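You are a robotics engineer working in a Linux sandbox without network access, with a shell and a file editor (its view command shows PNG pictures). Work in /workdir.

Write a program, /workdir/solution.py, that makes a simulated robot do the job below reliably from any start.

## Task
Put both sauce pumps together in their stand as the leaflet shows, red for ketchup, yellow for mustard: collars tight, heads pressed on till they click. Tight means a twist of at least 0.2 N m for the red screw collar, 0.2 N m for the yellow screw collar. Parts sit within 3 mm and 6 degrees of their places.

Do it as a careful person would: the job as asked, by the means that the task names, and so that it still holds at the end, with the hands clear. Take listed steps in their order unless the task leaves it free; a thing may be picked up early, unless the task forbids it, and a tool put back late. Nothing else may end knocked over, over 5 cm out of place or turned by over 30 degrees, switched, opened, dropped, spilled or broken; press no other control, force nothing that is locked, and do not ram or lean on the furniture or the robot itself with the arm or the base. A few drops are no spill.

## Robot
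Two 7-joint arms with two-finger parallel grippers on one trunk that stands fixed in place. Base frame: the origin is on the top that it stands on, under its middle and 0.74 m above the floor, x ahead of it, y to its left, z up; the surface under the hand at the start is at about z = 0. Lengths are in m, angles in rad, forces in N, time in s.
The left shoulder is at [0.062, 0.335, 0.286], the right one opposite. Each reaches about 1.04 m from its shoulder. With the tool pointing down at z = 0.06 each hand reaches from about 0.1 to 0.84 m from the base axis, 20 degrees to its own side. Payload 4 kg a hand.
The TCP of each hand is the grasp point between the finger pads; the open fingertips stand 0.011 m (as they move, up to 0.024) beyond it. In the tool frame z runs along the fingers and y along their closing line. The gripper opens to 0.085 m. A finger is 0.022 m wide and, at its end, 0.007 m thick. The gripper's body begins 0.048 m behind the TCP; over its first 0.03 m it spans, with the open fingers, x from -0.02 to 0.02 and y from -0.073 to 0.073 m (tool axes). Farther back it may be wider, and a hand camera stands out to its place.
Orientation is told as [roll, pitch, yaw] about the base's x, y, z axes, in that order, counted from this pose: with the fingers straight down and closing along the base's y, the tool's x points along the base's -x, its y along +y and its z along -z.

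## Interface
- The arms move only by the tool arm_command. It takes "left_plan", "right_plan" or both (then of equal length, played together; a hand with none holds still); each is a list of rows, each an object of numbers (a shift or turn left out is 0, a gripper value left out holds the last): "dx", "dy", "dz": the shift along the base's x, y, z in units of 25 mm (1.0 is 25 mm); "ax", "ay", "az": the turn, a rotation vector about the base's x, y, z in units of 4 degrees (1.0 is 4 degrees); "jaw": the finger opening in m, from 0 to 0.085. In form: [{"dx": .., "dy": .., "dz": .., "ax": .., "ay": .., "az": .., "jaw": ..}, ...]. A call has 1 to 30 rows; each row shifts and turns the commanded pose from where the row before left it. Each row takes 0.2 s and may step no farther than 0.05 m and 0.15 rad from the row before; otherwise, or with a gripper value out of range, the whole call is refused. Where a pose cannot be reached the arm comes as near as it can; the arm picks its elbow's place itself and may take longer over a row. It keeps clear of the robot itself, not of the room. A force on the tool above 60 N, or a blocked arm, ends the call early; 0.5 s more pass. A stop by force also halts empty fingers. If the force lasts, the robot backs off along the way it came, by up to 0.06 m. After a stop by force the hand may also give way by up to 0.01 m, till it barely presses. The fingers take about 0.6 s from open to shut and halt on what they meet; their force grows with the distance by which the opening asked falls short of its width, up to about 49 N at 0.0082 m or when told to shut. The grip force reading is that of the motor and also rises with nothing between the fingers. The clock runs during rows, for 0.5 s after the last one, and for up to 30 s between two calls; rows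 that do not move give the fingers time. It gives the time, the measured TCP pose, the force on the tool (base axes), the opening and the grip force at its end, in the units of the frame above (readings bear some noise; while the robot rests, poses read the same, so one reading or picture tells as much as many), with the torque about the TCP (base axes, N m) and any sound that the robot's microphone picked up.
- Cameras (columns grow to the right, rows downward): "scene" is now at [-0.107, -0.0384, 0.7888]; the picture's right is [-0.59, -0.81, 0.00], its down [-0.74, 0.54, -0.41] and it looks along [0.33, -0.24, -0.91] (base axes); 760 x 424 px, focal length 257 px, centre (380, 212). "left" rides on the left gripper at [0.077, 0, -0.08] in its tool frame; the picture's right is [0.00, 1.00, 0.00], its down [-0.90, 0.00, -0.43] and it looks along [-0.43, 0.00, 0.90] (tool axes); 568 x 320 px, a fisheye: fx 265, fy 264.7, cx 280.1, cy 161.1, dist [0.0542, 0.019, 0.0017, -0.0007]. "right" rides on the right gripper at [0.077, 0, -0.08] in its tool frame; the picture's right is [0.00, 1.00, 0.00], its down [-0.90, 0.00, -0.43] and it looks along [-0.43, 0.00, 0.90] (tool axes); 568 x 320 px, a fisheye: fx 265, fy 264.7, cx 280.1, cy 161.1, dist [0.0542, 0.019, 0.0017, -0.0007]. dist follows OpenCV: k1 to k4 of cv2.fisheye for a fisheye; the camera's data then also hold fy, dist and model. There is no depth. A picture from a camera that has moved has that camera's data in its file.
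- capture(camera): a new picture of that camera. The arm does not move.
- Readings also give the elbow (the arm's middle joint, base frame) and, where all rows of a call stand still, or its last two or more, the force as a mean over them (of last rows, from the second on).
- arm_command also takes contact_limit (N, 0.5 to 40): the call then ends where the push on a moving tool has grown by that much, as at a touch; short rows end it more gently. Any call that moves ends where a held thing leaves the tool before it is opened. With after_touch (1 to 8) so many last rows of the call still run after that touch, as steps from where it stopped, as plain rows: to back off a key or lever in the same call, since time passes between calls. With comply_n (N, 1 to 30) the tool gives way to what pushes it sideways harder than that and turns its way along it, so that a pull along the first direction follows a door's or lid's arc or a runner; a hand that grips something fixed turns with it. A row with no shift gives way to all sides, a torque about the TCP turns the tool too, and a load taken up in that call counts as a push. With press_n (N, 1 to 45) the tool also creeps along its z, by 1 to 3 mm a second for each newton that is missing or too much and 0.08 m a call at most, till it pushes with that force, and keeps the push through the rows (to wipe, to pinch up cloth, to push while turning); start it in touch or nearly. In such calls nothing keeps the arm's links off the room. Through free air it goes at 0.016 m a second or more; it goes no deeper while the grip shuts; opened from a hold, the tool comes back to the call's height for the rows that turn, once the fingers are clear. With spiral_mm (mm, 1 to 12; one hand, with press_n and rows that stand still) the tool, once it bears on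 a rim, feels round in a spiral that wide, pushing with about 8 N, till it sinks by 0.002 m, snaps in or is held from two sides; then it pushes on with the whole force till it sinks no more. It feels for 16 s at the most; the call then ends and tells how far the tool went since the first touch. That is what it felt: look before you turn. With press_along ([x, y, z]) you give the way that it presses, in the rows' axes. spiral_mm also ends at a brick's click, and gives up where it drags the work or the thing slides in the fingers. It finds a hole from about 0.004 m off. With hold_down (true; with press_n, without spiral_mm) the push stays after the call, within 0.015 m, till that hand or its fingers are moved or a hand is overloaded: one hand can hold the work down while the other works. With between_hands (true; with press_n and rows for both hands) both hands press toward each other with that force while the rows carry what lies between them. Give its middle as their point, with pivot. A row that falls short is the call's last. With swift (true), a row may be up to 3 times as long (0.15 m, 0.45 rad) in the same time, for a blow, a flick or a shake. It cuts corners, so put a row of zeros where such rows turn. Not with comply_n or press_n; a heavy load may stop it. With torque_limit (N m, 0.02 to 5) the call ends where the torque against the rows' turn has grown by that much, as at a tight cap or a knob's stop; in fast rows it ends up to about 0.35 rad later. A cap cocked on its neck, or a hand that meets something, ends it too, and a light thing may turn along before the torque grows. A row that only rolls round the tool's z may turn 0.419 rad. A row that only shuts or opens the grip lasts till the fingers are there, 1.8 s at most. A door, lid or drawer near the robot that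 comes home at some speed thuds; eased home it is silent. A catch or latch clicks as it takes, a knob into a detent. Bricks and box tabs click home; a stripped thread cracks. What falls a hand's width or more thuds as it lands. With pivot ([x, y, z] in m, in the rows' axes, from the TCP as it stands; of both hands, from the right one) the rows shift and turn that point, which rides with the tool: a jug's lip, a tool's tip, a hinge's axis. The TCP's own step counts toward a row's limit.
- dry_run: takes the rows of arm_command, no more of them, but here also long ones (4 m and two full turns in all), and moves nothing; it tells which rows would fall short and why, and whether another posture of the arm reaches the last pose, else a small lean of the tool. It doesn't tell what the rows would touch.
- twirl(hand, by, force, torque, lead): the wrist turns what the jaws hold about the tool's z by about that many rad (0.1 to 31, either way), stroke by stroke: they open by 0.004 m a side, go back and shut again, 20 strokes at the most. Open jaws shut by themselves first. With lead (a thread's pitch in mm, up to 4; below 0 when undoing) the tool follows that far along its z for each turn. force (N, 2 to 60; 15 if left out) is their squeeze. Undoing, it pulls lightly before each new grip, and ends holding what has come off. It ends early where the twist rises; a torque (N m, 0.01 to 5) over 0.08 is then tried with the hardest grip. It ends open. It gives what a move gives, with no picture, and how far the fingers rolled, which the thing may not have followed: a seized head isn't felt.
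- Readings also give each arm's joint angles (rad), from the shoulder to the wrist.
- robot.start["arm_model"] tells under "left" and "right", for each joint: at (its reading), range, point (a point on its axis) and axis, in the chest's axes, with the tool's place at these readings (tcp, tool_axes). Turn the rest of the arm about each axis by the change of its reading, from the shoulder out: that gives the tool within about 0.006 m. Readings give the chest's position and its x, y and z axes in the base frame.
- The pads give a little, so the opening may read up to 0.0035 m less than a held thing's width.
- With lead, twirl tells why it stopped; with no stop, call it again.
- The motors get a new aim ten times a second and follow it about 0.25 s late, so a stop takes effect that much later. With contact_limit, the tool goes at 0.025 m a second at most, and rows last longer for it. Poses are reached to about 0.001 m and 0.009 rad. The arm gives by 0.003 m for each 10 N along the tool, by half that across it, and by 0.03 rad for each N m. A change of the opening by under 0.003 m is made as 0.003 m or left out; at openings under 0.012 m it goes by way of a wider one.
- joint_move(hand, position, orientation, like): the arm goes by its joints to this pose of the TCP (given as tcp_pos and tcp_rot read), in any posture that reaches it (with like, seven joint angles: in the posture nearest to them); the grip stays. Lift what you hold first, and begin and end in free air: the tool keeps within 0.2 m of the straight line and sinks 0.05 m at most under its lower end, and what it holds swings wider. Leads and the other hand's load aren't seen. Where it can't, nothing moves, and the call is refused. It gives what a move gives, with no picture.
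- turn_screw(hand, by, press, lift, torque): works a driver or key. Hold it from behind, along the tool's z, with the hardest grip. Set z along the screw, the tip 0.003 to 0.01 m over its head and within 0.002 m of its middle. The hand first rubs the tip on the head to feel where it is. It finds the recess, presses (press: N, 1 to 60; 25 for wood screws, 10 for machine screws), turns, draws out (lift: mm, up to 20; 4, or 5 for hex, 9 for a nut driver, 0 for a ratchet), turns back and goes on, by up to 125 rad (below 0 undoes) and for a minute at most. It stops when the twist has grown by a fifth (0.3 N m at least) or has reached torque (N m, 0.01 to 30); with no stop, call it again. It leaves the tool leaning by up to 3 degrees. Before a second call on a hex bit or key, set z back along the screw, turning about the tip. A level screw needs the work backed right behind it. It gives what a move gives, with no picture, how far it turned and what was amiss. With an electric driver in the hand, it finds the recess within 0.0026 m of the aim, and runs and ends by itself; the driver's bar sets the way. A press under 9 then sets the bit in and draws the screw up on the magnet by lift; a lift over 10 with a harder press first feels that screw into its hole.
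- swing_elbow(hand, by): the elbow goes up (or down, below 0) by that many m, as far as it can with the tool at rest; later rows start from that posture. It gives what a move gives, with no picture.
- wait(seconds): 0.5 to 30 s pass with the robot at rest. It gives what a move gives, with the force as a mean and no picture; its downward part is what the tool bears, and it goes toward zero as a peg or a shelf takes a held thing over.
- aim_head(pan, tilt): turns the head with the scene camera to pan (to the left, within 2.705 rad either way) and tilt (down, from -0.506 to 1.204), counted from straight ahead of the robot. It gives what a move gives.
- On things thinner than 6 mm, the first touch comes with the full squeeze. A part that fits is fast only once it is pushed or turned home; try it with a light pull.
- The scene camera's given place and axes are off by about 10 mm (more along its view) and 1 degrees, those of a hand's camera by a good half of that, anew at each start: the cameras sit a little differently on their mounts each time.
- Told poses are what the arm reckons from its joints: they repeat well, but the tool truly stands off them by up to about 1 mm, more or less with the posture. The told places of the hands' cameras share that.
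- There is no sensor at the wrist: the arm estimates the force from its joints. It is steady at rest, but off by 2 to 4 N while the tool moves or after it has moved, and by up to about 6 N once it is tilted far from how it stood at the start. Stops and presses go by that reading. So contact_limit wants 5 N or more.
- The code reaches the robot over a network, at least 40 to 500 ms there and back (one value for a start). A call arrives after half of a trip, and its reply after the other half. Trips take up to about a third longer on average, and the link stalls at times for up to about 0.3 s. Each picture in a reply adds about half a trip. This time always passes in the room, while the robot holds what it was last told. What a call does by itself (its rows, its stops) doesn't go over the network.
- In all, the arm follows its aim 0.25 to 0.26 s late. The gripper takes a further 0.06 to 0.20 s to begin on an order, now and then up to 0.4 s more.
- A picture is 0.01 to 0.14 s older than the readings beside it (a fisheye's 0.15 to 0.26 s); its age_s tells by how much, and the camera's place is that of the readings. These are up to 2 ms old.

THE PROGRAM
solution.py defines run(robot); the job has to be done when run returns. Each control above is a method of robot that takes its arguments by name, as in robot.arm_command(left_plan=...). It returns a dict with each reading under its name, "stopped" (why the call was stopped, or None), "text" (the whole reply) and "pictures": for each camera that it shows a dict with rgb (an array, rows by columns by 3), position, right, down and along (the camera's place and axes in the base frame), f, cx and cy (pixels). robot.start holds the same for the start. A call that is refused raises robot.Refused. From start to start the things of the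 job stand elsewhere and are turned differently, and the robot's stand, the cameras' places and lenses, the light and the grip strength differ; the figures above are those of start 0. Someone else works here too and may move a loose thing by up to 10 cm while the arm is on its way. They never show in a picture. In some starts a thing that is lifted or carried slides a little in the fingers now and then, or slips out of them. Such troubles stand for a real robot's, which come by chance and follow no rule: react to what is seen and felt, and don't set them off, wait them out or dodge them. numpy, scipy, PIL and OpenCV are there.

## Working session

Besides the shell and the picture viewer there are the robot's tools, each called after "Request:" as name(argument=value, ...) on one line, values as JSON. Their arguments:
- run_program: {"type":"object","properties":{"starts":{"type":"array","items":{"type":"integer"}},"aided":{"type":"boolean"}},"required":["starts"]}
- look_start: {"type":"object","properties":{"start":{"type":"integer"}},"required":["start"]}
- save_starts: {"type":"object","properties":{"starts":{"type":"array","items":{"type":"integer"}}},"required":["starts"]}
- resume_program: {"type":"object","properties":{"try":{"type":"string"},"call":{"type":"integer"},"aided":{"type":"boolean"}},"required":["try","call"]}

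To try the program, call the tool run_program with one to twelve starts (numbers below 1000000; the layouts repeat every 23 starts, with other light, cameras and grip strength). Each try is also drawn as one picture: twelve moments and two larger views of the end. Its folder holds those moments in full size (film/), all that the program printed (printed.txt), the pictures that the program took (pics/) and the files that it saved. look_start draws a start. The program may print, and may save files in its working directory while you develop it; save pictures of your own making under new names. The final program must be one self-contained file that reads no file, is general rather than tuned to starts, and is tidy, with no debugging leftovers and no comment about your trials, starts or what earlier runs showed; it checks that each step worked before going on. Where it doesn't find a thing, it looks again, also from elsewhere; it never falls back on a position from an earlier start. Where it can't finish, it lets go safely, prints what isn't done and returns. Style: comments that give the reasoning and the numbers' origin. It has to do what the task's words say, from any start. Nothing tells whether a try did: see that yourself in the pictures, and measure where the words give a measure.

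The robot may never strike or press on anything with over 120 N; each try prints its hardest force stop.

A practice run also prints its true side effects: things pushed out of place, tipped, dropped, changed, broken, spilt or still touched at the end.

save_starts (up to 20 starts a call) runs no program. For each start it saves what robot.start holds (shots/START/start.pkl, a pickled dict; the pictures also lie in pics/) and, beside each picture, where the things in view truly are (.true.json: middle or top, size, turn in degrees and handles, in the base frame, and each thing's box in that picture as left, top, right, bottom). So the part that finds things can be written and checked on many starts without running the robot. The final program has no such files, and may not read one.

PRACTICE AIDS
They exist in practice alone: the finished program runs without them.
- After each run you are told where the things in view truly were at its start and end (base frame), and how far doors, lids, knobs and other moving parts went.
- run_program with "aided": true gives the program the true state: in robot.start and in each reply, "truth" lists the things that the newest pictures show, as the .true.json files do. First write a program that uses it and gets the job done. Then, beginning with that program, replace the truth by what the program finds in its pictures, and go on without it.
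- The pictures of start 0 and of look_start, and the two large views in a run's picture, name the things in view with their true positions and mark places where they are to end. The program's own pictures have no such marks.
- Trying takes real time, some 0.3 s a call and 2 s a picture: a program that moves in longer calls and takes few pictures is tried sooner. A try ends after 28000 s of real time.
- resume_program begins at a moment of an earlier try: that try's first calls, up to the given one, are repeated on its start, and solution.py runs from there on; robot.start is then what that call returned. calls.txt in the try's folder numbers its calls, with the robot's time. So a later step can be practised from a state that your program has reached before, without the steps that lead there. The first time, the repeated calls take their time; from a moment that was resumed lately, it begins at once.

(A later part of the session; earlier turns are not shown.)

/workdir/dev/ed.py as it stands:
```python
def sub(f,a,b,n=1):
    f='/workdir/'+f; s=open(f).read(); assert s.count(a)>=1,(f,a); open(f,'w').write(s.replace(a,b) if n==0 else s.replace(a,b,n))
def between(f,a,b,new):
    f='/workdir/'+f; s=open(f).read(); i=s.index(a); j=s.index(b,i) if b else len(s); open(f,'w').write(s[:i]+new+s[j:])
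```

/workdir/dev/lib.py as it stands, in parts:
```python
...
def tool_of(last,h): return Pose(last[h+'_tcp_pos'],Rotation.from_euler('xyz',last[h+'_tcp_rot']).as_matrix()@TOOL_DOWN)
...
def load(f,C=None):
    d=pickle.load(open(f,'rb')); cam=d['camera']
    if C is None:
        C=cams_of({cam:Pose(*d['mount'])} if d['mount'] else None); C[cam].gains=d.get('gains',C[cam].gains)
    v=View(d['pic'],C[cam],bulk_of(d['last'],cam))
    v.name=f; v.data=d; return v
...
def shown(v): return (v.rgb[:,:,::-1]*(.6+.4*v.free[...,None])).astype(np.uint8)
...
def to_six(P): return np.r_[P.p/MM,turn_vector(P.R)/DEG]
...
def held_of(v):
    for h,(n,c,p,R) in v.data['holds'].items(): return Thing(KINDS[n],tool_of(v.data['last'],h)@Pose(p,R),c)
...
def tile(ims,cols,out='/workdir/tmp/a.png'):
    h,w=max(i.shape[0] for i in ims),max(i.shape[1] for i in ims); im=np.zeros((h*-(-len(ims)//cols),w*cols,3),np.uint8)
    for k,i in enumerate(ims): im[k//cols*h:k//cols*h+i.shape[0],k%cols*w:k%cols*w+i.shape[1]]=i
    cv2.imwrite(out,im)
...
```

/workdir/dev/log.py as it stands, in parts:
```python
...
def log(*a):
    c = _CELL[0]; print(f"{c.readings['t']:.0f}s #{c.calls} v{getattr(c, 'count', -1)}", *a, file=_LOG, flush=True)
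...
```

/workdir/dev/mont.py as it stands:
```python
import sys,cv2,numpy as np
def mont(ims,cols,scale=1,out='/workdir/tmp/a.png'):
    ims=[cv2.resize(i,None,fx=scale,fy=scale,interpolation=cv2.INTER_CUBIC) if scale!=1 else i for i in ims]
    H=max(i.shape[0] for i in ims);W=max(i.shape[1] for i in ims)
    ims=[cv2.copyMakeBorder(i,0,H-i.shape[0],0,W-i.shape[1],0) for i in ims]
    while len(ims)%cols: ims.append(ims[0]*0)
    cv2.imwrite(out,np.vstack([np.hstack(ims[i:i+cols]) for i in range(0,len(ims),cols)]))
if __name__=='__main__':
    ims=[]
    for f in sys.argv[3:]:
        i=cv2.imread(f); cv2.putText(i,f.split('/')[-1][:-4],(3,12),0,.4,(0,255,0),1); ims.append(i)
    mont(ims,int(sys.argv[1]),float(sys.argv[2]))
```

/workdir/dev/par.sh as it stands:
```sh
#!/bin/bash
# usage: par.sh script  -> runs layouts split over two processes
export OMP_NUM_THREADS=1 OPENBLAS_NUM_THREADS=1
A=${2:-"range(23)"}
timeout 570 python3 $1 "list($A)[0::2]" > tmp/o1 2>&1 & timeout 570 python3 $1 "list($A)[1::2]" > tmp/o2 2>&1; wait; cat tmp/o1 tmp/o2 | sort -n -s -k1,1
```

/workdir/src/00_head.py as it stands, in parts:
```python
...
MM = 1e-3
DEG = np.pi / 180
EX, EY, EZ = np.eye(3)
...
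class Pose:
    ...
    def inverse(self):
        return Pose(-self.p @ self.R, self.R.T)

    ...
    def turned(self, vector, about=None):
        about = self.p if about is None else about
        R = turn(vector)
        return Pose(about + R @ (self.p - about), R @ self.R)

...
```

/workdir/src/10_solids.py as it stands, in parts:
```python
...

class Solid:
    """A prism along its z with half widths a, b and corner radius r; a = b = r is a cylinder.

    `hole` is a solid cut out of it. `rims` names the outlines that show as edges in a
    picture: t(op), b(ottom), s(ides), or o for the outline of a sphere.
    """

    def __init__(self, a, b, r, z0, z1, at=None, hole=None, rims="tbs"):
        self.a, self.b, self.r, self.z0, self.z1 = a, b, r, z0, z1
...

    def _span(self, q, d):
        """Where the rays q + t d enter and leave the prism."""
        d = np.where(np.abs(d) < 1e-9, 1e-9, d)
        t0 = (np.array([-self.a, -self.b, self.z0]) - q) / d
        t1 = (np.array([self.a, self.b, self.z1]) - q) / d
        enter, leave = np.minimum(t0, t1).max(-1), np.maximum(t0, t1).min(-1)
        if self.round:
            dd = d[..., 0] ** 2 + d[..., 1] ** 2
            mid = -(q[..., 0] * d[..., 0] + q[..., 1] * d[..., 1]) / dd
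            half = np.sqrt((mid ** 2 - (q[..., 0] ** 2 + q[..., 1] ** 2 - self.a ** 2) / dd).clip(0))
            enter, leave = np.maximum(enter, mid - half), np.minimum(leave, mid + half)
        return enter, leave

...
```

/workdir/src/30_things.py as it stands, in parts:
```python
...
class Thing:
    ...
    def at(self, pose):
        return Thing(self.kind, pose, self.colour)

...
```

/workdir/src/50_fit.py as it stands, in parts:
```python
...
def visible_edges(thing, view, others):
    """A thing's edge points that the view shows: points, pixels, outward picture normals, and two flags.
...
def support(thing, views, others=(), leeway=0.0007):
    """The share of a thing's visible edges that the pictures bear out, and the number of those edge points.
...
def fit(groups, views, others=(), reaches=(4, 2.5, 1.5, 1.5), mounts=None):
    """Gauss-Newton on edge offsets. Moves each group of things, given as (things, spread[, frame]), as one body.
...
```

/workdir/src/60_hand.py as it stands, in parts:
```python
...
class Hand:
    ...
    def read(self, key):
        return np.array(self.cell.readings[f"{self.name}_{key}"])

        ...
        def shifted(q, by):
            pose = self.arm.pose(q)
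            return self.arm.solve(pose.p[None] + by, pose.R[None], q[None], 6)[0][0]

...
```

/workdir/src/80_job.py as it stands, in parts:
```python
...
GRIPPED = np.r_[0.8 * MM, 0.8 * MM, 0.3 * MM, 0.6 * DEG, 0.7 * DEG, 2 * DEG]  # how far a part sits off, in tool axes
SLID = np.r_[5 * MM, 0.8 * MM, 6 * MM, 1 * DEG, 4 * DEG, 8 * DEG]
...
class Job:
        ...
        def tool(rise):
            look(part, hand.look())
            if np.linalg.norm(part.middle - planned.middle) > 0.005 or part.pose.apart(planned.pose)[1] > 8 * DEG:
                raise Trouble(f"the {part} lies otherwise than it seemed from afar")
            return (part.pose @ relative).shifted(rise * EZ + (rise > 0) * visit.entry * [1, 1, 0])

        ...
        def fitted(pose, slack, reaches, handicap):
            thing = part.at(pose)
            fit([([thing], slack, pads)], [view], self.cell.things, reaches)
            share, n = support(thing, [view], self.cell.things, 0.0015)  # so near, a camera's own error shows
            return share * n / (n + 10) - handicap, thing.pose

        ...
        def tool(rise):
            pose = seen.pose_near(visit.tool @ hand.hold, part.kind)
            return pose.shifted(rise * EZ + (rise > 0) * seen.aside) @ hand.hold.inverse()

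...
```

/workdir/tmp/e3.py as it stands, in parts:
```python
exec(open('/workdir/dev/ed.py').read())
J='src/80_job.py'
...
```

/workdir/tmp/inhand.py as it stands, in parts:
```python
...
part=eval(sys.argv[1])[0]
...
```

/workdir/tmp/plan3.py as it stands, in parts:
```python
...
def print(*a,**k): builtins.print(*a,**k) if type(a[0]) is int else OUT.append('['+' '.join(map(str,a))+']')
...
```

```bash
cd /workdir && grep -n -B12 -A14 "tip_in False" runs/019_start135/log.txt | cut -c1-260; sed -n 272,290p runs/019_start135/calls.txt | cut -c1-500
```

```text
74-478s #249 v49  take jar left [667 347 50] lean 15 cost 1 grip 2 open 78
75-494s #253 v50   review jar True 0.62/208 moved [-0.4 0.1 0.0] err[-0.0 0.5 -0.0] tilt 0.0/0 yaw 134.2/135.0
76-497s #256 v51   review jar True 0.92/214 moved [0.1 -0.6 -0.0] err[0.1 -0.1 -0.0] tilt 0.0/0 yaw 134.7/135.0
77-502s #260 v52   review jar True 0.72/166 moved [-0.4 -0.6 -0.0] err[-0.4 -0.7 -0.0] tilt 0.0/0 yaw 134.6/135.0
78-509s #266 v53   load 0.73/167 moved [0.3 -0.2 0.2] [0.2 0.5 -0.1] err[-0.7 -0.1 -0.1] tilt 0.5/0 yaw 134.7/135.0
79-509s #266 v53  taken, gap [58.0]
80-509s #266 v53  leave jar at stand [498 150 6] lean 15 drop 0
81-516s #270 v54   load 0.72/177 moved [-0.0 0.3 0.1] [-0.2 -0.1 0.1] err[-0.3 -0.9 -0.9] tilt 0.4/0 yaw -180.0/-180.0
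82-516s #270 v54   host stand 0.62/179 moved [-0.2 -0.0 -0.0] -0.0 
83-518s #273 v55   load 0.74/175 moved [-0.2 0.0 -0.1] [-0.0 0.0 0.0] err[-0.2 -0.8 -0.7] tilt 0.1/1 yaw 179.9/-180.0
84-518s #273 v55   host stand 0.63/194 moved [-0.1 0.1 -0.0] -0.1 
85-529s #281 v55     arm_command {'contact_limit': 16} STOP eadings are from after the stop) HEARD None [-1.2 1.4 2.0]
86:529s #281 v55   tip_in False to [-11.6 0.7 52.3] [-0.3 -6.5 0.2] F [-1.2 1.4 2.0] M [-0.30 -0.35 -0.30]
87-531s #284 v56   load 0.67/167 moved [0.5 0.2 0.2] [-0.1 0.2 0.0] err[-0.4 0.3 -0.4] tilt 0.8/2 yaw 179.9/-180.0
88-531s #284 v56   host stand 0.60/174 moved [-0.2 -0.1 0.0] -0.2 
89-546s #294 v56     arm_command {'contact_limit': 16} STOP  changed by as much as was asked HEARD None [-0.4 0.6 3.3]
90:546s #294 v56   tip_in False to [1.1 7.5 28.5] [-0.7 0.0 -0.0] F [-0.4 0.6 3.3] M [-0.27 -0.10 -0.23]
91-548s #297 v57   load 0.41/148 moved [0.5 0.0 0.1] [0.4 0.7 -0.6] err[0.0 9.3 -6.0] tilt 0.2/24 yaw -179.6/180.0
92-548s #297 v57   host stand 0.56/184 moved [-0.1 -0.2 -0.1] -359.9 
93-564s #307 v57     arm_command {'contact_limit': 16} STOP  changed by as much as was asked HEARD None [-1.9 1.2 3.7]
94:564s #307 v57   tip_in False to [1.1 7.8 28.1] [-1.4 -0.1 0.2] F [-1.9 1.2 3.7] M [-0.43 -0.37 -0.11]
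95-566s #310 v58   load 0.41/150 moved [-0.3 0.1 0.0] [0.1 0.0 -0.1] err[1.1 8.5 -6.0] tilt 0.8/25 yaw -180.0/179.0
96-566s #310 v58   host stand 0.56/240 moved [0.1 0.0 -0.1] -0.2 
97-582s #320 v58     arm_command {'contact_limit': 16} STOP  changed by as much as was asked HEARD None [-1.5 1.7 3.5]
98:582s #320 v58   tip_in False to [0.5 6.4 28.2] [-1.2 -0.0 -0.1] F [-1.5 1.7 3.5] M [-0.39 -0.04 -0.18]
99-582s #320 v58 TROUBLE the jar does not go into its place
100-585s #321 v58  leave jar at jar [360 -160 0] lean 13 drop 0
101-591s #325 v59   load 0.50/160 moved [-5.9 -1.0 1.2] [0.2 -12.3 1.5] err[2.4 3.1 -7.9] tilt 12.3/25 yaw 133.6/134.0
102-591s #325 v59   host jar 0.18/57 moved [0.0 0.0 0.0] 0.0 err[7.0 6.0 -30.0] tilt 0.0/25 yaw 135.0/134.0
103-593s #328 v60   load 0.62/160 moved [-2.5 -0.1 -4.4] [0.0 -8.4 -0.5] err[-0.0 1.3 -4.5] tilt 8.5/12 yaw 135.2/136.0
104-593s #328 v60   host jar 0.10/43 moved [0.0 0.0 0.0] 0.0 err[3.0 4.0 -15.0] tilt 0.0/12 yaw 135.0/136.0
105-597s #330 v60   lower True from [0.1 0.3 4.1][-0.0 0.1 0.1] M[-0.64 0.09 -0.25] to [0.3 0.2 0.1] F [-0.8 1.8 4.7]
106-601s #333 v60 ===== yellow jar cpu 106
107-601s #333 v60  take jar left [360 -160 50] lean 0 cost 2 grip 2 open 78
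108-607s #337 v61   review jar True 0.90/211 moved [-0.2 -1.5 -0.0] err[-0.2 0.5 -0.0] tilt 0.0/0 yaw 135.4/135.0
109-610s #340 v62   review jar True 0.89/207 moved [-0.7 -0.8 -0.0] err[-0.9 -0.4 -0.0] tilt 0.0/0 yaw 135.5/135.0
110-615s #344 v63   review jar True 0.87/216 moved [-0.1 0.0 -0.0] err[-1.0 -0.4 -0.0] tilt 0.0/0 yaw 135.5/135.0
111-622s #350 v64   load 0.80/152 moved [-0.1 0.2 0.1] [-0.0 0.1 0.1] err[-0.3 -0.7 -0.3] tilt 0.1/0 yaw 135.4/135.0
112-622s #350 v64  taken, gap [58.0]
272 521.2 s arm_command
273 524.0 s arm_command
274 525.3 s arm_command
275 526.7 s arm_command
276 527.9 s arm_command
277 528.8 s arm_command
278 529.9 s arm_command
279 531.1 s wait
280 531.2 s capture
281 532.6 s arm_command
282 533.4 s arm_command
283 534.2 s arm_command
284 537.0 s arm_command
285 538.2 s arm_command
286 539.6 s arm_command
287 540.8 s arm_command
288 542.6 s arm_command
289 544.0 s arm_command
290 546.0 s arm_command
```

```bash
cd /workdir && head -3 runs/019_start135/calls.txt && cat runs/019_start135/printed.txt && cat > solution.py <<'E'
def run(robot):
    print(robot.start['text'][:1500]); print(robot.start['stopped'])
    r=robot.wait(seconds=1); print(r['text'][:900])
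    r=robot.arm_command(left_plan=[{'dz':0.4}]*2); print(r['text'][:900])
E
```

```text
1 1.8 s arm_command
2 2.6 s arm_command
3 6.3 s joint_move
yellow jar: the jar does not go into its place
yellow jar: the jar does not go into its place
red lid: the red lid slipped out of the fingers
yellow spring: the spring slipped out of the fingers
red pump: done
yellow pump: done
```

Request:
resume_program(try="019_start135", call=278)

```text
start 135: the program ran to its end; ended at 534 s after 2 calls; force stops 0; side effects: sauce jar red is still touched; picture: runs/020_start135/film.png
truly, at the start (base frame, m): sauce jar middle [1.016, 0.037, 0.05], turned 108.0 degrees; red jar lid middle [1.031, 0.203, 0.013], turned -168.0 degrees; pump barrel middle [0.637, 0.018, 0.057], turned -149.0 degrees; pump spring middle [0.714, 0.23, 0.02], turned 74.0 degrees; red plunger middle [0.728, 0.287, 0.033], turned -115.0 degrees; sauce jar middle [0.119, 0.057, 0.05], turned -174.0 degrees; yellow jar lid middle [0.202, 0.33, 0.013], turned 144.0 degrees; pump barrel middle [0.367, -0.019, 0.057], turned -54.0 degrees; valve ball middle [0.328, 0.154, 0.027], turned 147.0 degrees; pump spring middle [0.078, 0.212, 0.02], turned -52.0 degrees; yellow plunger middle [0.393, 0.214, 0.033], turned 0.0 degrees; red screw collar middle [0.684, 0.119, 0.015], turned -167.0 degrees; red pump head middle [0.558, 0.031, 0.015], turned -154.0 degrees; yellow screw collar middle [0.403, 0.312, 0.012], turned -103.0 degrees; yellow pump head middle [0.529, 0.265, 0.015], turned 123.0 degrees; leaflet middle [0.683, -0.156, 0.133], turned -177.0 degrees
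truly, at the end (base frame, m): sauce jar middle [0.503, 0.151, 0.135], turned 180.0 degrees; red jar lid middle [1.031, 0.203, 0.013], turned -168.0 degrees; pump barrel middle [0.637, 0.018, 0.057], turned -149.0 degrees; pump spring middle [0.714, 0.23, 0.02], turned 74.0 degrees; red plunger middle [0.728, 0.287, 0.033], turned -115.0 degrees; sauce jar middle [0.602, 0.151, 0.056], turned 0.0 degrees; yellow jar lid middle [0.202, 0.33, 0.013], turned 144.0 degrees; pump barrel middle [0.367, -0.019, 0.057], turned -54.0 degrees; valve ball middle [0.328, 0.154, 0.027], turned 147.0 degrees; pump spring middle [0.078, 0.212, 0.02], turned -52.0 degrees; yellow plunger middle [0.393, 0.214, 0.033], turned 0.0 degrees; red screw collar middle [0.684, 0.119, 0.015], turned -167.0 degrees; red pump head middle [0.558, 0.031, 0.015], turned -154.0 degrees; yellow screw collar middle [0.403, 0.312, 0.012], turned -103.0 degrees; yellow pump head middle [0.529, 0.265, 0.015], turned 123.0 degrees; drying board middle [0.27, 0.157, 0.02], turned 147.0 degrees
t: 531.1
left_tcp_pos: [0.5071, 0.1499, 0.1569]
left_tcp_rot: [-0.106, 0.251, -1.599]
left_contact_force: [-1.7, 1.8, 2.2]
left_moment: [-0.41, -0.5, -0.18]
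left_finger_gap: 0.058
left_gripper_force: 37.4
left_joint angles: [0.482, 0.695, -0.019, 1.389, 0.195, 1.274, -2.131]
left_elbow: [0.3009, 0.21, 0.6091]
right_tcp_pos: [0.3012, -0.6733, 0.4457]
right_tcp_rot: [0.384, -0.361, -1.813]
right_contact_force: [-0.5, 0.5, -1.3]
right_moment: [-0.1, -0.04, -0.11]
right_finger_gap: 0.0668
right_gripper_force: 0.1
right_joint angles: [-0.208, -0.169, 0.613, 1.67, 0.178, 1.094, 2.197]
right_elbow: [-0.007, -0.3231, 0.7011]
left joints allow a turn about the tool's z of: [5.934, -1.92]
chest position: [-0.0, -0.0001, 0.2857]
chest axes: [[1.0, 0.0, 0.0], [0.0, 1.0, 0.0], [0.0, 0.0, 1.0]]
head pan, tilt: [0.407, 1.093]
None
t: 532.7
left_tcp_pos: [0.5068, 0.1497, 0.1577]
left_tcp_rot: [-0.101, 0.251, -1.597]
left_contact_force: [-0.9, 0.6, 1.9]
left_mean force: [-1.1, 0.66, 2.09]
left_moment: [-0.3, -0.25, -0.05]
left_finger_gap: 0.058
left_gripper_force: 37.8
left_joint angles: [0.483, 0.689, -0.017, 1.395, 0.195, 1.271, -2.135]
left_elbow: [0.3, 0.2099, 0.6099]
right_tcp_pos: [0.3012, -0.6733, 0.4456]
right_tcp_rot: [0.384, -0.361, -1.813]
right_contact_force: [-0.6, 0.4, -1.3]
right_mean force: [-0.54, 0.55, -1.37]
right_moment: [-0.09, -0.05, -0.1]
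right_finger_gap: 0.0668
right_gripper_force: 0.0
right_joint angles: [-0.208, -0.168, 0.613, 1.67, 0.178, 1.094, 2.197]
right_elbow: [-0.007, -0.3231, 0.7011]
chest position: [-0.0, -0.0001, 0.2857]
chest axes: [[1.0, 0.0, 0.0], [0.0, 1.0, 0.0], [0.0, 0.0, 1.0]]
head pan, tilt: [0.407, 1.093]
t: 533.7
left_tcp_pos: [0.5069, 0.149, 0.1773]
left_tcp_rot: [-0.099, 0.251, -1.597]
left_contact_force: [-1.2, 0.7, 0.6]
left_moment: [-0.08, -0.44, -0.2]
left_finger_gap: 0.058
left_gripper_force: 37.9
left_joint angles: [0.485, 0.668, -0.016, 1.367, 0.192, 1.318, -2.124]
left_elbow: [0.2929, 0.213, 0.616]
right_tcp_pos: [0.3013, -0.6733, 0.4456]
right_tcp_rot: [0.384, -0.361, -1.813]
right_contact_force: [-0.6, 0.6, -1.3]
right_moment: [-0.11, -0.04, -0.1]
right_finger_gap: 0.0668
right_gripper_force: 0.1
right_joint angles: [-0.208, -0.168, 0.613, 1.67, 0.178, 1.094, 2.197]
right_elbow: [-0.007, -0.3231, 0.7011]
left joints allow a turn about the tool's z of: [5.934, -1.92]
chest position: [-0.0, -0.0001, 0.2857]
chest axes: [[1.0, 0.0, 0.0], [0.0, 1.0, 0.0], [0.0, 0.0, 1.0]]
head pan, tilt: [0.407, 1.093]
```

```bash
cd /workdir && grep -rh "after the stop" runs/*/printed.txt runs/*/log.txt 2>/dev/null | cut -c1-420 | sort | uniq -c | sort -rn | head; sed -n 8,30p dev/log.py; cat dev/rec.py
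```

```text
      1 529s #281 v55     arm_command {'contact_limit': 16} STOP eadings are from after the stop) HEARD None [-1.2 1.4 2.0]
    c = _CELL[0]; print(f"{c.readings['t']:.0f}s #{c.calls} v{getattr(c, 'count', -1)}", *a, file=_LOG, flush=True)
_call = Cell.call
def _logged_call(self, name, **k):
    if not _CELL: _CELL.append(self); self.calls = 0
    self.calls += 1
    try: r = _call(self, name, **k)
    except Trouble:
        if name == 'joint_move': log('    refused', k['hand'], 'from', _v(self.readings[k['hand'] + '_joint angles'], 1, 3), 'to', _v(k['like'], 1, 3), 'other', _v(self.readings[HANDS[k['hand'] == HANDS[0]] + '_joint angles'], 1, 3))
        raise
    if r.get('truth'): _TRUTH['now'] = r['truth']
    if r.get('stopped') or r.get('heard'): log('   ', name, {a: b for a, b in k.items() if 'plan' not in a and a not in ('position', 'orientation', 'like')}, 'STOP', str(r.get('stopped')).split(';')[0][-32:], 'HEARD', r.get('heard'), *[_v(r[h + '_contact_force'], 1) for h in HANDS if h + '_plan' in k or k.get('hand') == h])
    return r
Cell.call = _logged_call
def _true(part, pose=None):
    pose = pose or part.pose
    mid = pose([0, -.0305 if part.kind is HEAD else 0, part.kind.height / 2])
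    c = [t for t in _TRUTH.get('now', []) if t['name'].split()[-1] == part.kind.name and (part.colour not in SAUCES or part.colour in t['name'])]
    if not c: return ''
    t = min(c, key=lambda t: np.linalg.norm(t['centre'] - mid))
    return f"err{_v(mid - t['centre'])} tilt {pose.tilt / DEG:.1f}/{t['tilt']}" + (f" yaw {pose.yaw / DEG:.1f}/{t['yaw']}" if part.kind.symmetry else '')
def _wrap(cls, name, after=None, before=None):
    f = getattr(cls, name)
    def g(*a, **k):


# dev only: record every picture with the readings
import pickle as _pk
_photo = Cell.photograph
def _rec(self, camera):
    cap = self.robot.capture
    box_ = {}
    class _R:
        def __getattr__(s, k): return getattr(robot0, k)
        def capture(s, **k):
            box_['r'] = cap(**k); return box_['r']
    robot0, self.robot = self.robot, _R()
    try: v = _photo(self, camera)
    finally: self.robot = robot0
    self.count = getattr(self, 'count', -1) + 1
    pic = dict(box_['r']['pictures'][camera.name]); pic['rgb'] = np.array(pic['rgb'], np.uint8)
    v.name = f'v{self.count:03d}'
    _pk.dump(dict(pic=pic, camera=camera.name, last={k: x for k, x in self.readings.items() if k not in ('pictures', 'text')}, truth=box_['r'].get('truth'),
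                  mount=(camera.mount.p, camera.mount.R), gains=camera.gains,
                  things=[(t.kind.name, t.colour, t.pose.p, t.pose.R) for t in self.things],
                  holds={h.name: (h.load.kind.name, h.load.colour, h.hold.p, h.hold.R) for h in self.hands if h.load}), open(v.name + '.pkl', 'wb'))
    return v
Cell.photograph = _rec
```

```bash
cd /workdir && grep -h "STOP" runs/019_start*/log.txt | sed 's/^[^ ]* [^ ]* [^ ]* *//' | sed 's/\[.*//' | sort | uniq -c | sort -rn | head -20
```

```text
     79 arm_command {'contact_limit': 7} STOP  changed by as much as was asked HEARD None 
     14 twirl {'hand': 'right', 'by': 20, 'lead': 3, 'torque': 0.35} STOP ist rose to the torque asked for HEARD None 
     11 arm_command {} STOP None HEARD snap 
     10 arm_command {'press_n': 27, 'press_along': 
     10 arm_command {'press_n': 16, 'press_along': 
      7 twirl {'hand': 'left', 'by': 20, 'lead': 3, 'torque': 0.35} STOP ist rose to the torque asked for HEARD None 
      6 arm_command {'press_n': 10, 'press_along': 
      3 arm_command {} STOP d): the held thing left the tool HEARD None 
      3 arm_command {'contact_limit': 16} STOP  changed by as much as was asked HEARD None 
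      1 joint_move {'hand': 'left'} STOP d): the held thing left the tool HEARD thud, thud 
      1 arm_command {} STOP d): the held thing left the tool HEARD thud 
      1 arm_command {'contact_limit': 16} STOP eadings are from after the stop) HEARD None 
```

```bash
cd /workdir && cat > tmp/e.py <<'E'
exec(open('/workdir/dev/ed.py').read())
between('src/10_solids.py','    def _span(self, q, d):','        if self.round:','''    def _span(self, q, d):
        """Where the rays q + t d enter and leave the prism. Rounded corners count as bevelled."""
        slabs, bevel = np.transpose([EX, EY, EZ, EX + EY, EX - EY]), self.a + self.b - self.r * (not self.round)
        d = np.where(np.abs(d) < 1e-9, 1e-9, d) + [1e-11, 0, 0]
        t0 = (np.array([-self.a, -self.b, self.z0, -bevel, -bevel]) - q @ slabs) / (d @ slabs)
        t1 = (np.array([self.a, self.b, self.z1, bevel, bevel]) - q @ slabs) / (d @ slabs)
        enter, leave = np.minimum(t0, t1).max(-1), np.maximum(t0, t1).min(-1)
''')
sub('dev/log.py',"str(r.get('stopped')).split(';')[0][-32:]","(lambda s: s[-32:] if 'as was asked' in s or 'asked for' in s else s[:400])(str(r.get('stopped')).split(';')[0])")
E
python tmp/e.py; cat tmp/ih.sh; cat tmp/ih.py | head -50
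```

```text
#!/bin/bash
X="$1" dev/par.sh tmp/inhand.py "range(2)" > tmp/ih.txt; python3 - <<'E'
import numpy as np
R=[l.split() for l in open('/workdir/tmp/ih.txt')]
bad=[r for r in R if r[0]!='R']
if bad: print(bad[:12])
R=[r for r in R if r[0]=='R']
for k in ('jar','lid','barrel','plunger','collar','head'):
    A=np.array([r[3:] for r in R if r[1]==k],float); n=[r[2] for r in R if r[1]==k]
    b=(np.abs(A[:,3])>2.2)|(np.linalg.norm(A[:,:3],axis=1)>3.5)
    print(k,len(A),'rms',np.sqrt((A[:,:4]**2).mean(0)).round(1),'sup',A[:,4].mean().round(2),'bad',b.sum(),' '.join(sorted({n[i][2:-1] for i in np.flatnonzero(b)}))[:90])
Ecat: tmp/ih.py: No such file or directory
```

```bash
cd /workdir && git -C /workdir status >/dev/null 2>&1; cp -r src tmp/src_019; cat > tmp/e.py <<'E'
exec(open('/workdir/dev/ed.py').read())
between('src/10_solids.py','    def _span(self, q, d):','            mid = -(q','''    def _span(self, q, d):
        """Where the rays q + t d enter and leave the prism. Rounded corners count as bevelled."""
        bevel = self.a + self.b - self.r * (not self.round)
        start, way = q @ SLABS, d @ SLABS + 1e-12
        t0 = (np.array([-self.a, -self.b, self.z0, -bevel, -bevel]) - start) / way
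        t1 = (np.array([self.a, self.b, self.z1, bevel, bevel]) - start) / way
        enter, leave = np.minimum(t0, t1).max(-1), np.maximum(t0, t1).min(-1)
        if self.round:
            dd = d[..., 0] ** 2 + d[..., 1] ** 2 + 1e-18
''')
sub('src/10_solids.py','class Solid:','SLABS = np.transpose([EX, EY, EZ, EX + EY, EX - EY])  # the normals of a bevelled box\'s pairs of faces\n\n\nclass Solid:')
E
python tmp/e.py; cat tmp/inhand.py; cp tmp/src_019/10_solids.py /tmp/old10.py; time tmp/ih.sh ""
```

```text
exec(open('dev/lib.py').read())
import re,types
if len(sys.argv)>2: exec(sys.argv[2])
if os.environ.get('X'): exec(os.environ['X'])
carries=[]
for f in sorted(glob.glob('runs/01[789]_*/log.txt')):
    for l in open(f):
        if ' take ' in l: carries.append([])
        m=re.search(r' v(\d+)   load ',l)
        if m and len(carries[-1])<4: carries[-1].append(f[:-7]+f'v{int(m[1]):03d}.pkl')
carries=[c for c in carries if c and not ('017_start72' in c[0] and int(c[0][-7:-4])>111)]
part=eval(sys.argv[1])[0]
for c in carries[part::2]:
    hold=None; out=[]
    for f in c:
        v=load(f); t=held_of(v); h=v.camera.name
        if t.kind in (BALL,SPRING): break
        T=tool_of(v.data['last'],h)
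        hand=types.SimpleNamespace(pose=T,load=t,hold=hold or T.inverse()@t.pose,gap=v.data['last'][h+'_finger_gap'])
        job=types.SimpleNamespace(cell=types.SimpleNamespace(things=things_of(v)))
        Job.review_load(job,hand,v); hold=hand.hold; P=T@hold
        tr=nearest_truth(v,t)
        if tr is None: continue
        mid=P([0,-.0305 if t.kind is HEAD else 0,t.kind.height/2])
        print('R',t.kind.name,f[5:-4].replace('_start','/'),*((mid-tr.true_centre)@T.R*1000).round(1),round(P.tilt/DEG-tr.true_tilt,1),round(support(t.at(P),[v],job.cell.things)[0],2))
jar 218 rms [1.2 0.7 0.6 0.8] sup 0.78 bad 6 8/92/v03 8/93/v03 9/135/v03
lid 198 rms [0.8 0.7 0.6 0.8] sup 0.83 bad 2 8/108/v04 9/112/v07
barrel 194 rms [0.7 0.7 0.5 0.6] sup 0.76 bad 2 8/93/v03 9/129/v06
plunger 159 rms [0.5 0.6 0.5 0.4] sup 0.73 bad 0 
collar 146 rms [0.7 0.6 0.4 0.4] sup 0.74 bad 0 
head 141 rms [0.6 0.8 0.5 1.2] sup 0.77 bad 6 9/119/v17 9/121/v15 9/123/v21
real	1m18.653s
user	2m31.767s
sys	0m0.666s
```

```bash
cd /workdir && grep -E "9/135/v03|8/92/v03|8/93/v03|9/135/v05|9/119/v17|9/121/v15|9/123/v21" tmp/ih.txt; cat > tmp/e.py <<'E'
exec(open('/workdir/dev/ed.py').read())
between('src/80_job.py','        def fitted(pose, slack, reaches, handicap):','    # ---- leaving a part','''        def fitted(pose, slack, reaches, handicap):
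            thing = part.at(pose)
            fit([([thing], slack, pads)], [view], self.cell.things, reaches)
            share, n = support(thing, [view], self.cell.things, 0.0015)  # so near, a camera's own error shows
            return share * n / (n + 10) - handicap * (1 + 25 / (n + 1)), thing.pose

        def slid(swing, slide):
            """A looser fit always finds more edges, so it has to win by a margin."""
            start = held.turned(swing * DEG * tool.R[:, 1], pads.p).shifted(-slide * MM * EZ)
            return fitted(start, SLID, (12, 8, 5, 3, 2, 1.5), 0.1)

        options = [(0.2, held), fitted(held, GRIPPED, (6, 4, 2.5, 1.5, 1.5), 0)]
        if options[-1][0] < 0.8:
            options += [slid(swing, slide) for slide in (0, 6) for swing in (0, -8, 8)]
        if max(option[0] for option in options) < 0.5:
            options += [slid(swing, 0) for swing in (-26, -17, 17, 26)]
        hand.hold = tool.inverse() @ max(options, key=lambda option: option[0])[1]

''')
E
python tmp/e.py; sed -i 's/len(carries\[-1\])<4/len(carries[-1])<7/' tmp/inhand.py; tmp/ih.sh ""; grep -E "9/135/v03|8/92/v03|8/93/v03|9/135/v05|9/135/v060|9/119/v17|9/121/v15|9/123/v21" tmp/ih.txt
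```

```text
R jar 018/93/v034 -0.8 0.8 0.3 0.6 0.74
R jar 018/93/v035 -1.1 0.5 0.1 0.7 0.8
R jar 018/93/v036 -1.2 0.3 0.1 0.9 0.8
R jar 018/93/v037 -3.5 0.8 -2.5 -0.6 0.75
R head 019/119/v177 0.4 1.0 -0.1 0.3 0.73
R head 019/119/v178 -0.4 -0.3 0.9 -3.6 0.72
R head 019/119/v179 0.2 0.1 0.8 -3.8 0.65
R head 019/123/v212 -0.9 -0.7 -0.0 0.3 0.87
R head 019/123/v213 0.3 0.3 -0.7 -7.7 0.51
R head 019/123/v214 0.4 0.6 -0.3 -6.7 0.49
R jar 019/135/v035 -2.5 -0.5 -1.4 3.6 0.9
R jar 019/135/v036 -3.5 -0.2 -0.8 -5.3 0.79
R jar 019/135/v037 -3.9 0.2 -1.4 -4.3 0.83
R jar 019/135/v038 -3.0 0.4 -0.6 -3.6 0.84
R jar 018/92/v035 -0.9 0.9 -0.5 0.5 0.69
R jar 018/92/v036 -0.4 1.7 -0.6 0.4 0.75
R jar 018/92/v037 -0.6 0.7 -0.3 0.4 0.73
R jar 018/92/v038 -2.5 1.6 -1.7 -3.0 0.63
R barrel 018/93/v030 -1.3 -0.8 4.4 -0.8 0.61
R head 019/121/v155 0.4 -0.1 0.0 0.3 0.74
R head 019/121/v156 -0.7 -0.3 1.1 -3.5 0.6
R head 019/121/v157 -0.1 -0.0 0.9 -2.7 0.63
R jar 019/135/v053 -0.5 -0.4 -0.0 0.6 0.72
R jar 019/135/v054 -1.0 -0.3 0.6 0.3 0.73
R jar 019/135/v055 -0.9 -0.2 0.5 -0.9 0.76
R jar 019/135/v056 0.2 -0.4 0.5 -1.2 0.66
jar 233 rms [1.3 0.7 0.7 1. ] sup 0.78 bad 16 8/114/v03 8/92/v03 8/92/v04 8/93/v03 8/93/v04 9/135/v03 9/135/v04
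lid 200 rms [0.9 0.7 0.6 0.8] sup 0.83 bad 2 8/108/v04 9/112/v07
barrel 206 rms [0.8 0.7 0.9 0.6] sup 0.76 bad 8 8/93/v03 9/121/v08 9/121/v09 9/129/v06 9/136/v08
plunger 160 rms [0.6 0.6 0.5 0.4] sup 0.73 bad 0 
collar 149 rms [0.8 0.6 0.4 0.4] sup 0.75 bad 0 
head 141 rms [0.6 0.8 0.5 1.2] sup 0.77 bad 6 9/119/v17 9/121/v15 9/123/v21
R jar 018/93/v034 -0.8 0.8 0.3 0.6 0.74
R jar 018/93/v035 -1.1 0.5 0.1 0.7 0.8
R jar 018/93/v036 -1.2 0.3 0.1 0.9 0.8
R jar 018/93/v037 -3.5 0.8 -2.5 -0.6 0.75
R jar 018/93/v038 -3.8 0.2 -0.9 -3.0 0.7
R jar 018/93/v039 -3.2 0.6 -1.3 -1.9 0.71
R head 019/119/v177 0.4 1.0 -0.1 0.3 0.73
R head 019/119/v178 -0.4 -0.3 0.9 -3.6 0.72
R head 019/119/v179 0.2 0.1 0.8 -3.8 0.65
R head 019/123/v212 -0.9 -0.7 -0.0 0.3 0.87
R head 019/123/v213 0.3 0.3 -0.7 -7.7 0.51
R head 019/123/v214 0.4 0.6 -0.3 -6.7 0.49
R jar 019/135/v035 -2.5 -0.5 -1.4 3.6 0.9
R jar 019/135/v036 -3.5 -0.2 -0.8 -5.3 0.79
R jar 019/135/v037 -3.9 0.2 -1.4 -4.3 0.83
R jar 019/135/v038 -3.0 0.4 -0.6 -3.6 0.84
R jar 019/135/v039 -3.4 0.3 -1.0 -3.3 0.85
R jar 018/92/v035 -0.9 0.9 -0.5 0.5 0.69
R jar 018/92/v036 -0.4 1.7 -0.6 0.4 0.75
R jar 018/92/v037 -0.6 0.7 -0.3 0.4 0.73
R jar 018/92/v038 -2.5 1.6 -1.7 -3.0 0.63
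R jar 018/92/v039 -3.1 1.4 -1.3 -3.4 0.61
R barrel 018/93/v030 -1.3 -0.8 4.4 -0.8 0.61
R head 019/121/v155 0.4 -0.1 0.0 0.3 0.74
R head 019/121/v156 -0.7 -0.3 1.1 -3.5 0.6
R head 019/121/v157 -0.1 -0.0 0.9 -2.7 0.63
R jar 019/135/v053 -0.5 -0.4 -0.0 0.6 0.72
R jar 019/135/v054 -1.0 -0.3 0.6 0.3 0.73
R jar 019/135/v055 -0.9 -0.2 0.5 -0.9 0.76
R jar 019/135/v056 0.2 -0.4 0.5 -1.2 0.66
R jar 019/135/v057 -1.8 -0.3 0.1 2.0 0.68
R jar 019/135/v058 -2.2 0.6 -0.2 2.0 0.74
R jar 019/135/v059 -1.2 -0.3 -0.4 0.5 0.84
```

```bash
cd /workdir && grep -E " v3[3-9] | v4[0-1] " runs/019_start135/log.txt | cut -c1-200; cat > tmp/t.py <<'E'
exec(open('dev/lib.py').read())
ims=[]
for f in ['019_start135/v035','019_start135/v036','018_start92/v038','018_start93/v038']:
    v=load(f'runs/{f}.pkl'); t=held_of(v); im=cv2.resize(shown(v),None,fx=1.5,fy=1.5)
    P,px,ac,lit,inner=visible_edges(t,v,())
    for a in px: cv2.circle(im,tuple((a*1.5).round().astype(int).tolist()),2,(0,0,255),-1)
    print(f,len(px),to_six(tool_of(v.data['last'],v.camera.name).inverse()@t.pose))
    ims.append(im)
tile(ims,2)
E
python tmp/t.py
```

```text
325s #149 v33   review jar True 0.78/143 moved [1.0 0.1 0.0] err[1.0 0.3 -0.0] tilt 0.0/0 yaw -72.4/108.0
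332s #153 v34   review jar True 0.77/22 moved [-0.7 -0.2 0.0] err[0.2 0.1 0.0] tilt 0.0/0 yaw -73.2/108.0
341s #160 v35   load 0.91/22 moved [-4.2 0.2 -2.8] [-0.4 -6.2 -0.2] err[-1.1 -0.7 4.4] tilt 6.2/0 yaw -72.8/108.0
341s #160 v35  taken, gap [58.0]
341s #160 v35  leave jar at jar [640 320 0] lean 54 drop 0
341s #161 v35 TROUBLE joint_move was refused: it found no way there; nothing moved
341s #161 v35     refused right from [0.518 1.332 0.991 0.316 2.128 -0.583 0.068] to [0.828 1.302 0.477 0.289 1.527 0.339 0.960] other [-2.424 -0.293 -1.033 1.630 2.665 -1.189 1.246]
344s #163 v35 TROUBLE joint_move was refused: it found no way there; nothing moved
344s #163 v35     refused right from [0.675 1.318 0.719 0.305 1.861 -0.112 0.497] to [0.828 1.302 0.477 0.289 1.527 0.339 0.960] other [-2.424 -0.291 -1.033 1.630 2.665 -1.189 1.246]
348s #166 v35 TROUBLE joint_move was refused: it found no way there; nothing moved
348s #166 v35     refused right from [0.826 1.300 0.452 0.293 1.560 0.340 0.949] to [1.139 1.273 -0.038 0.262 0.925 1.262 1.852] other [-2.424 -0.291 -1.033 1.630 2.665 -1.189 1.246]
356s #171 v36   load 0.79/22 moved [0.9 0.0 -0.1] [0.0 0.4 0.2] err[0.6 -0.3 5.0] tilt 0.6/9 yaw -90.2/90.0
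356s #171 v36   host jar 0.00/10 moved [0.0 0.0 0.0] 0.0 err[1.0 0.0 -19.0] tilt 0.0/9 yaw 90.0/90.0
359s #174 v37   load 0.84/22 moved [0.1 0.0 -0.0] [-0.1 0.1 -0.2] err[0.4 0.0 5.7] tilt 0.9/7 yaw -90.1/90.0
359s #174 v37   host jar 0.05/21 moved [0.0 0.0 0.0] 0.0 err[-1.0 0.0 -6.0] tilt 0.0/7 yaw 90.0/90.0
364s #177 v37     arm_command {'contact_limit': 7} STOP  changed by as much as was asked HEARD None [1.4 -2.4 -0.3]
364s #177 v37   lower False from [0.5 0.3 10.9][0.0 -1.1 -0.2] M[-0.06 -0.63 0.38] to [0.2 2.4 8.7] F [1.4 -2.4 -0.3]
366s #180 v38   load 0.85/22 moved [-0.0 0.2 0.0] [-0.2 -0.0 0.6] err[0.5 0.7 4.6] tilt 2.5/5 yaw -90.5/89.0
366s #180 v38   host jar 0.05/19 moved [0.0 0.0 0.0] 0.0 err[-1.0 -2.0 -5.0] tilt 0.0/5 yaw 90.0/89.0
372s #184 v38   lower False from [0.6 -0.4 7.9][0.6 -2.5 -0.1] M[0.25 -0.49 0.33] to [0.6 0.2 6.7] F [-0.6 -2.0 8.7]
374s #187 v39   load 0.81/22 moved [0.1 -0.0 -0.1] [-0.1 0.2 -0.2] err[0.2 0.6 5.1] tilt 1.9/5 yaw -90.3/89.0
374s #187 v39   host jar 0.07/21 moved [0.0 0.0 0.0] 0.0 err[-2.0 -1.0 -5.0] tilt 0.0/5 yaw 90.0/89.0
379s #191 v39     arm_command {'contact_limit': 7} STOP  changed by as much as was asked HEARD None [1.0 -0.7 0.9]
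379s #191 v39   lower False from [-0.4 0.2 7.8][0.3 -2.5 -0.1] M[0.11 -0.55 0.29] to [-0.4 -0.3 7.0] F [1.0 -0.7 0.9]
381s #194 v40   load 0.86/22 moved [-0.4 0.2 0.1] [-0.2 -0.3 0.1] err[-0.2 0.5 4.8] tilt 2.6/5 yaw -90.2/89.0
381s #194 v40   host jar 0.07/21 moved [0.0 0.0 0.0] 0.0 err[-3.0 -1.0 -5.0] tilt 0.0/5 yaw 90.0/89.0
387s #198 v40     arm_command {'contact_limit': 7} STOP  changed by as much as was asked HEARD None [1.7 -2.9 1.9]
387s #198 v40   lower False from [-0.2 0.5 7.9][0.5 -2.7 -0.2] M[0.07 -0.42 0.29] to [-0.6 0.1 7.4] F [1.7 -2.9 1.9]
387s #198 v40 TROUBLE the jar does not go into its place
391s #199 v40  leave jar at jar [640 320 0] lean 54 drop 0
396s #203 v41   load 0.88/22 moved [-0.1 0.0 0.1] [-0.1 -0.2 -0.2] err[0.4 1.0 5.3] tilt 0.3/7 yaw -89.9/89.0
396s #203 v41   host jar 0.00/10 moved [0.0 0.0 0.0] 0.0 err[0.0 1.0 -19.0] tilt 0.0/7 yaw 90.0/89.0
019_start135/v035 63 [ 58.876  -0.29   77.533  90.555 -90.83  -52.621]
019_start135/v036 62 [ 51.761   0.044  79.301  94.373 -95.306 -48.112]
018_start92/v038 152 [ -46.765    0.515   80.136 -108.581  107.56   -33.457]
018_start93/v038 119 [  39.824    0.075   79.955  105.469 -106.576  -35.084]
```

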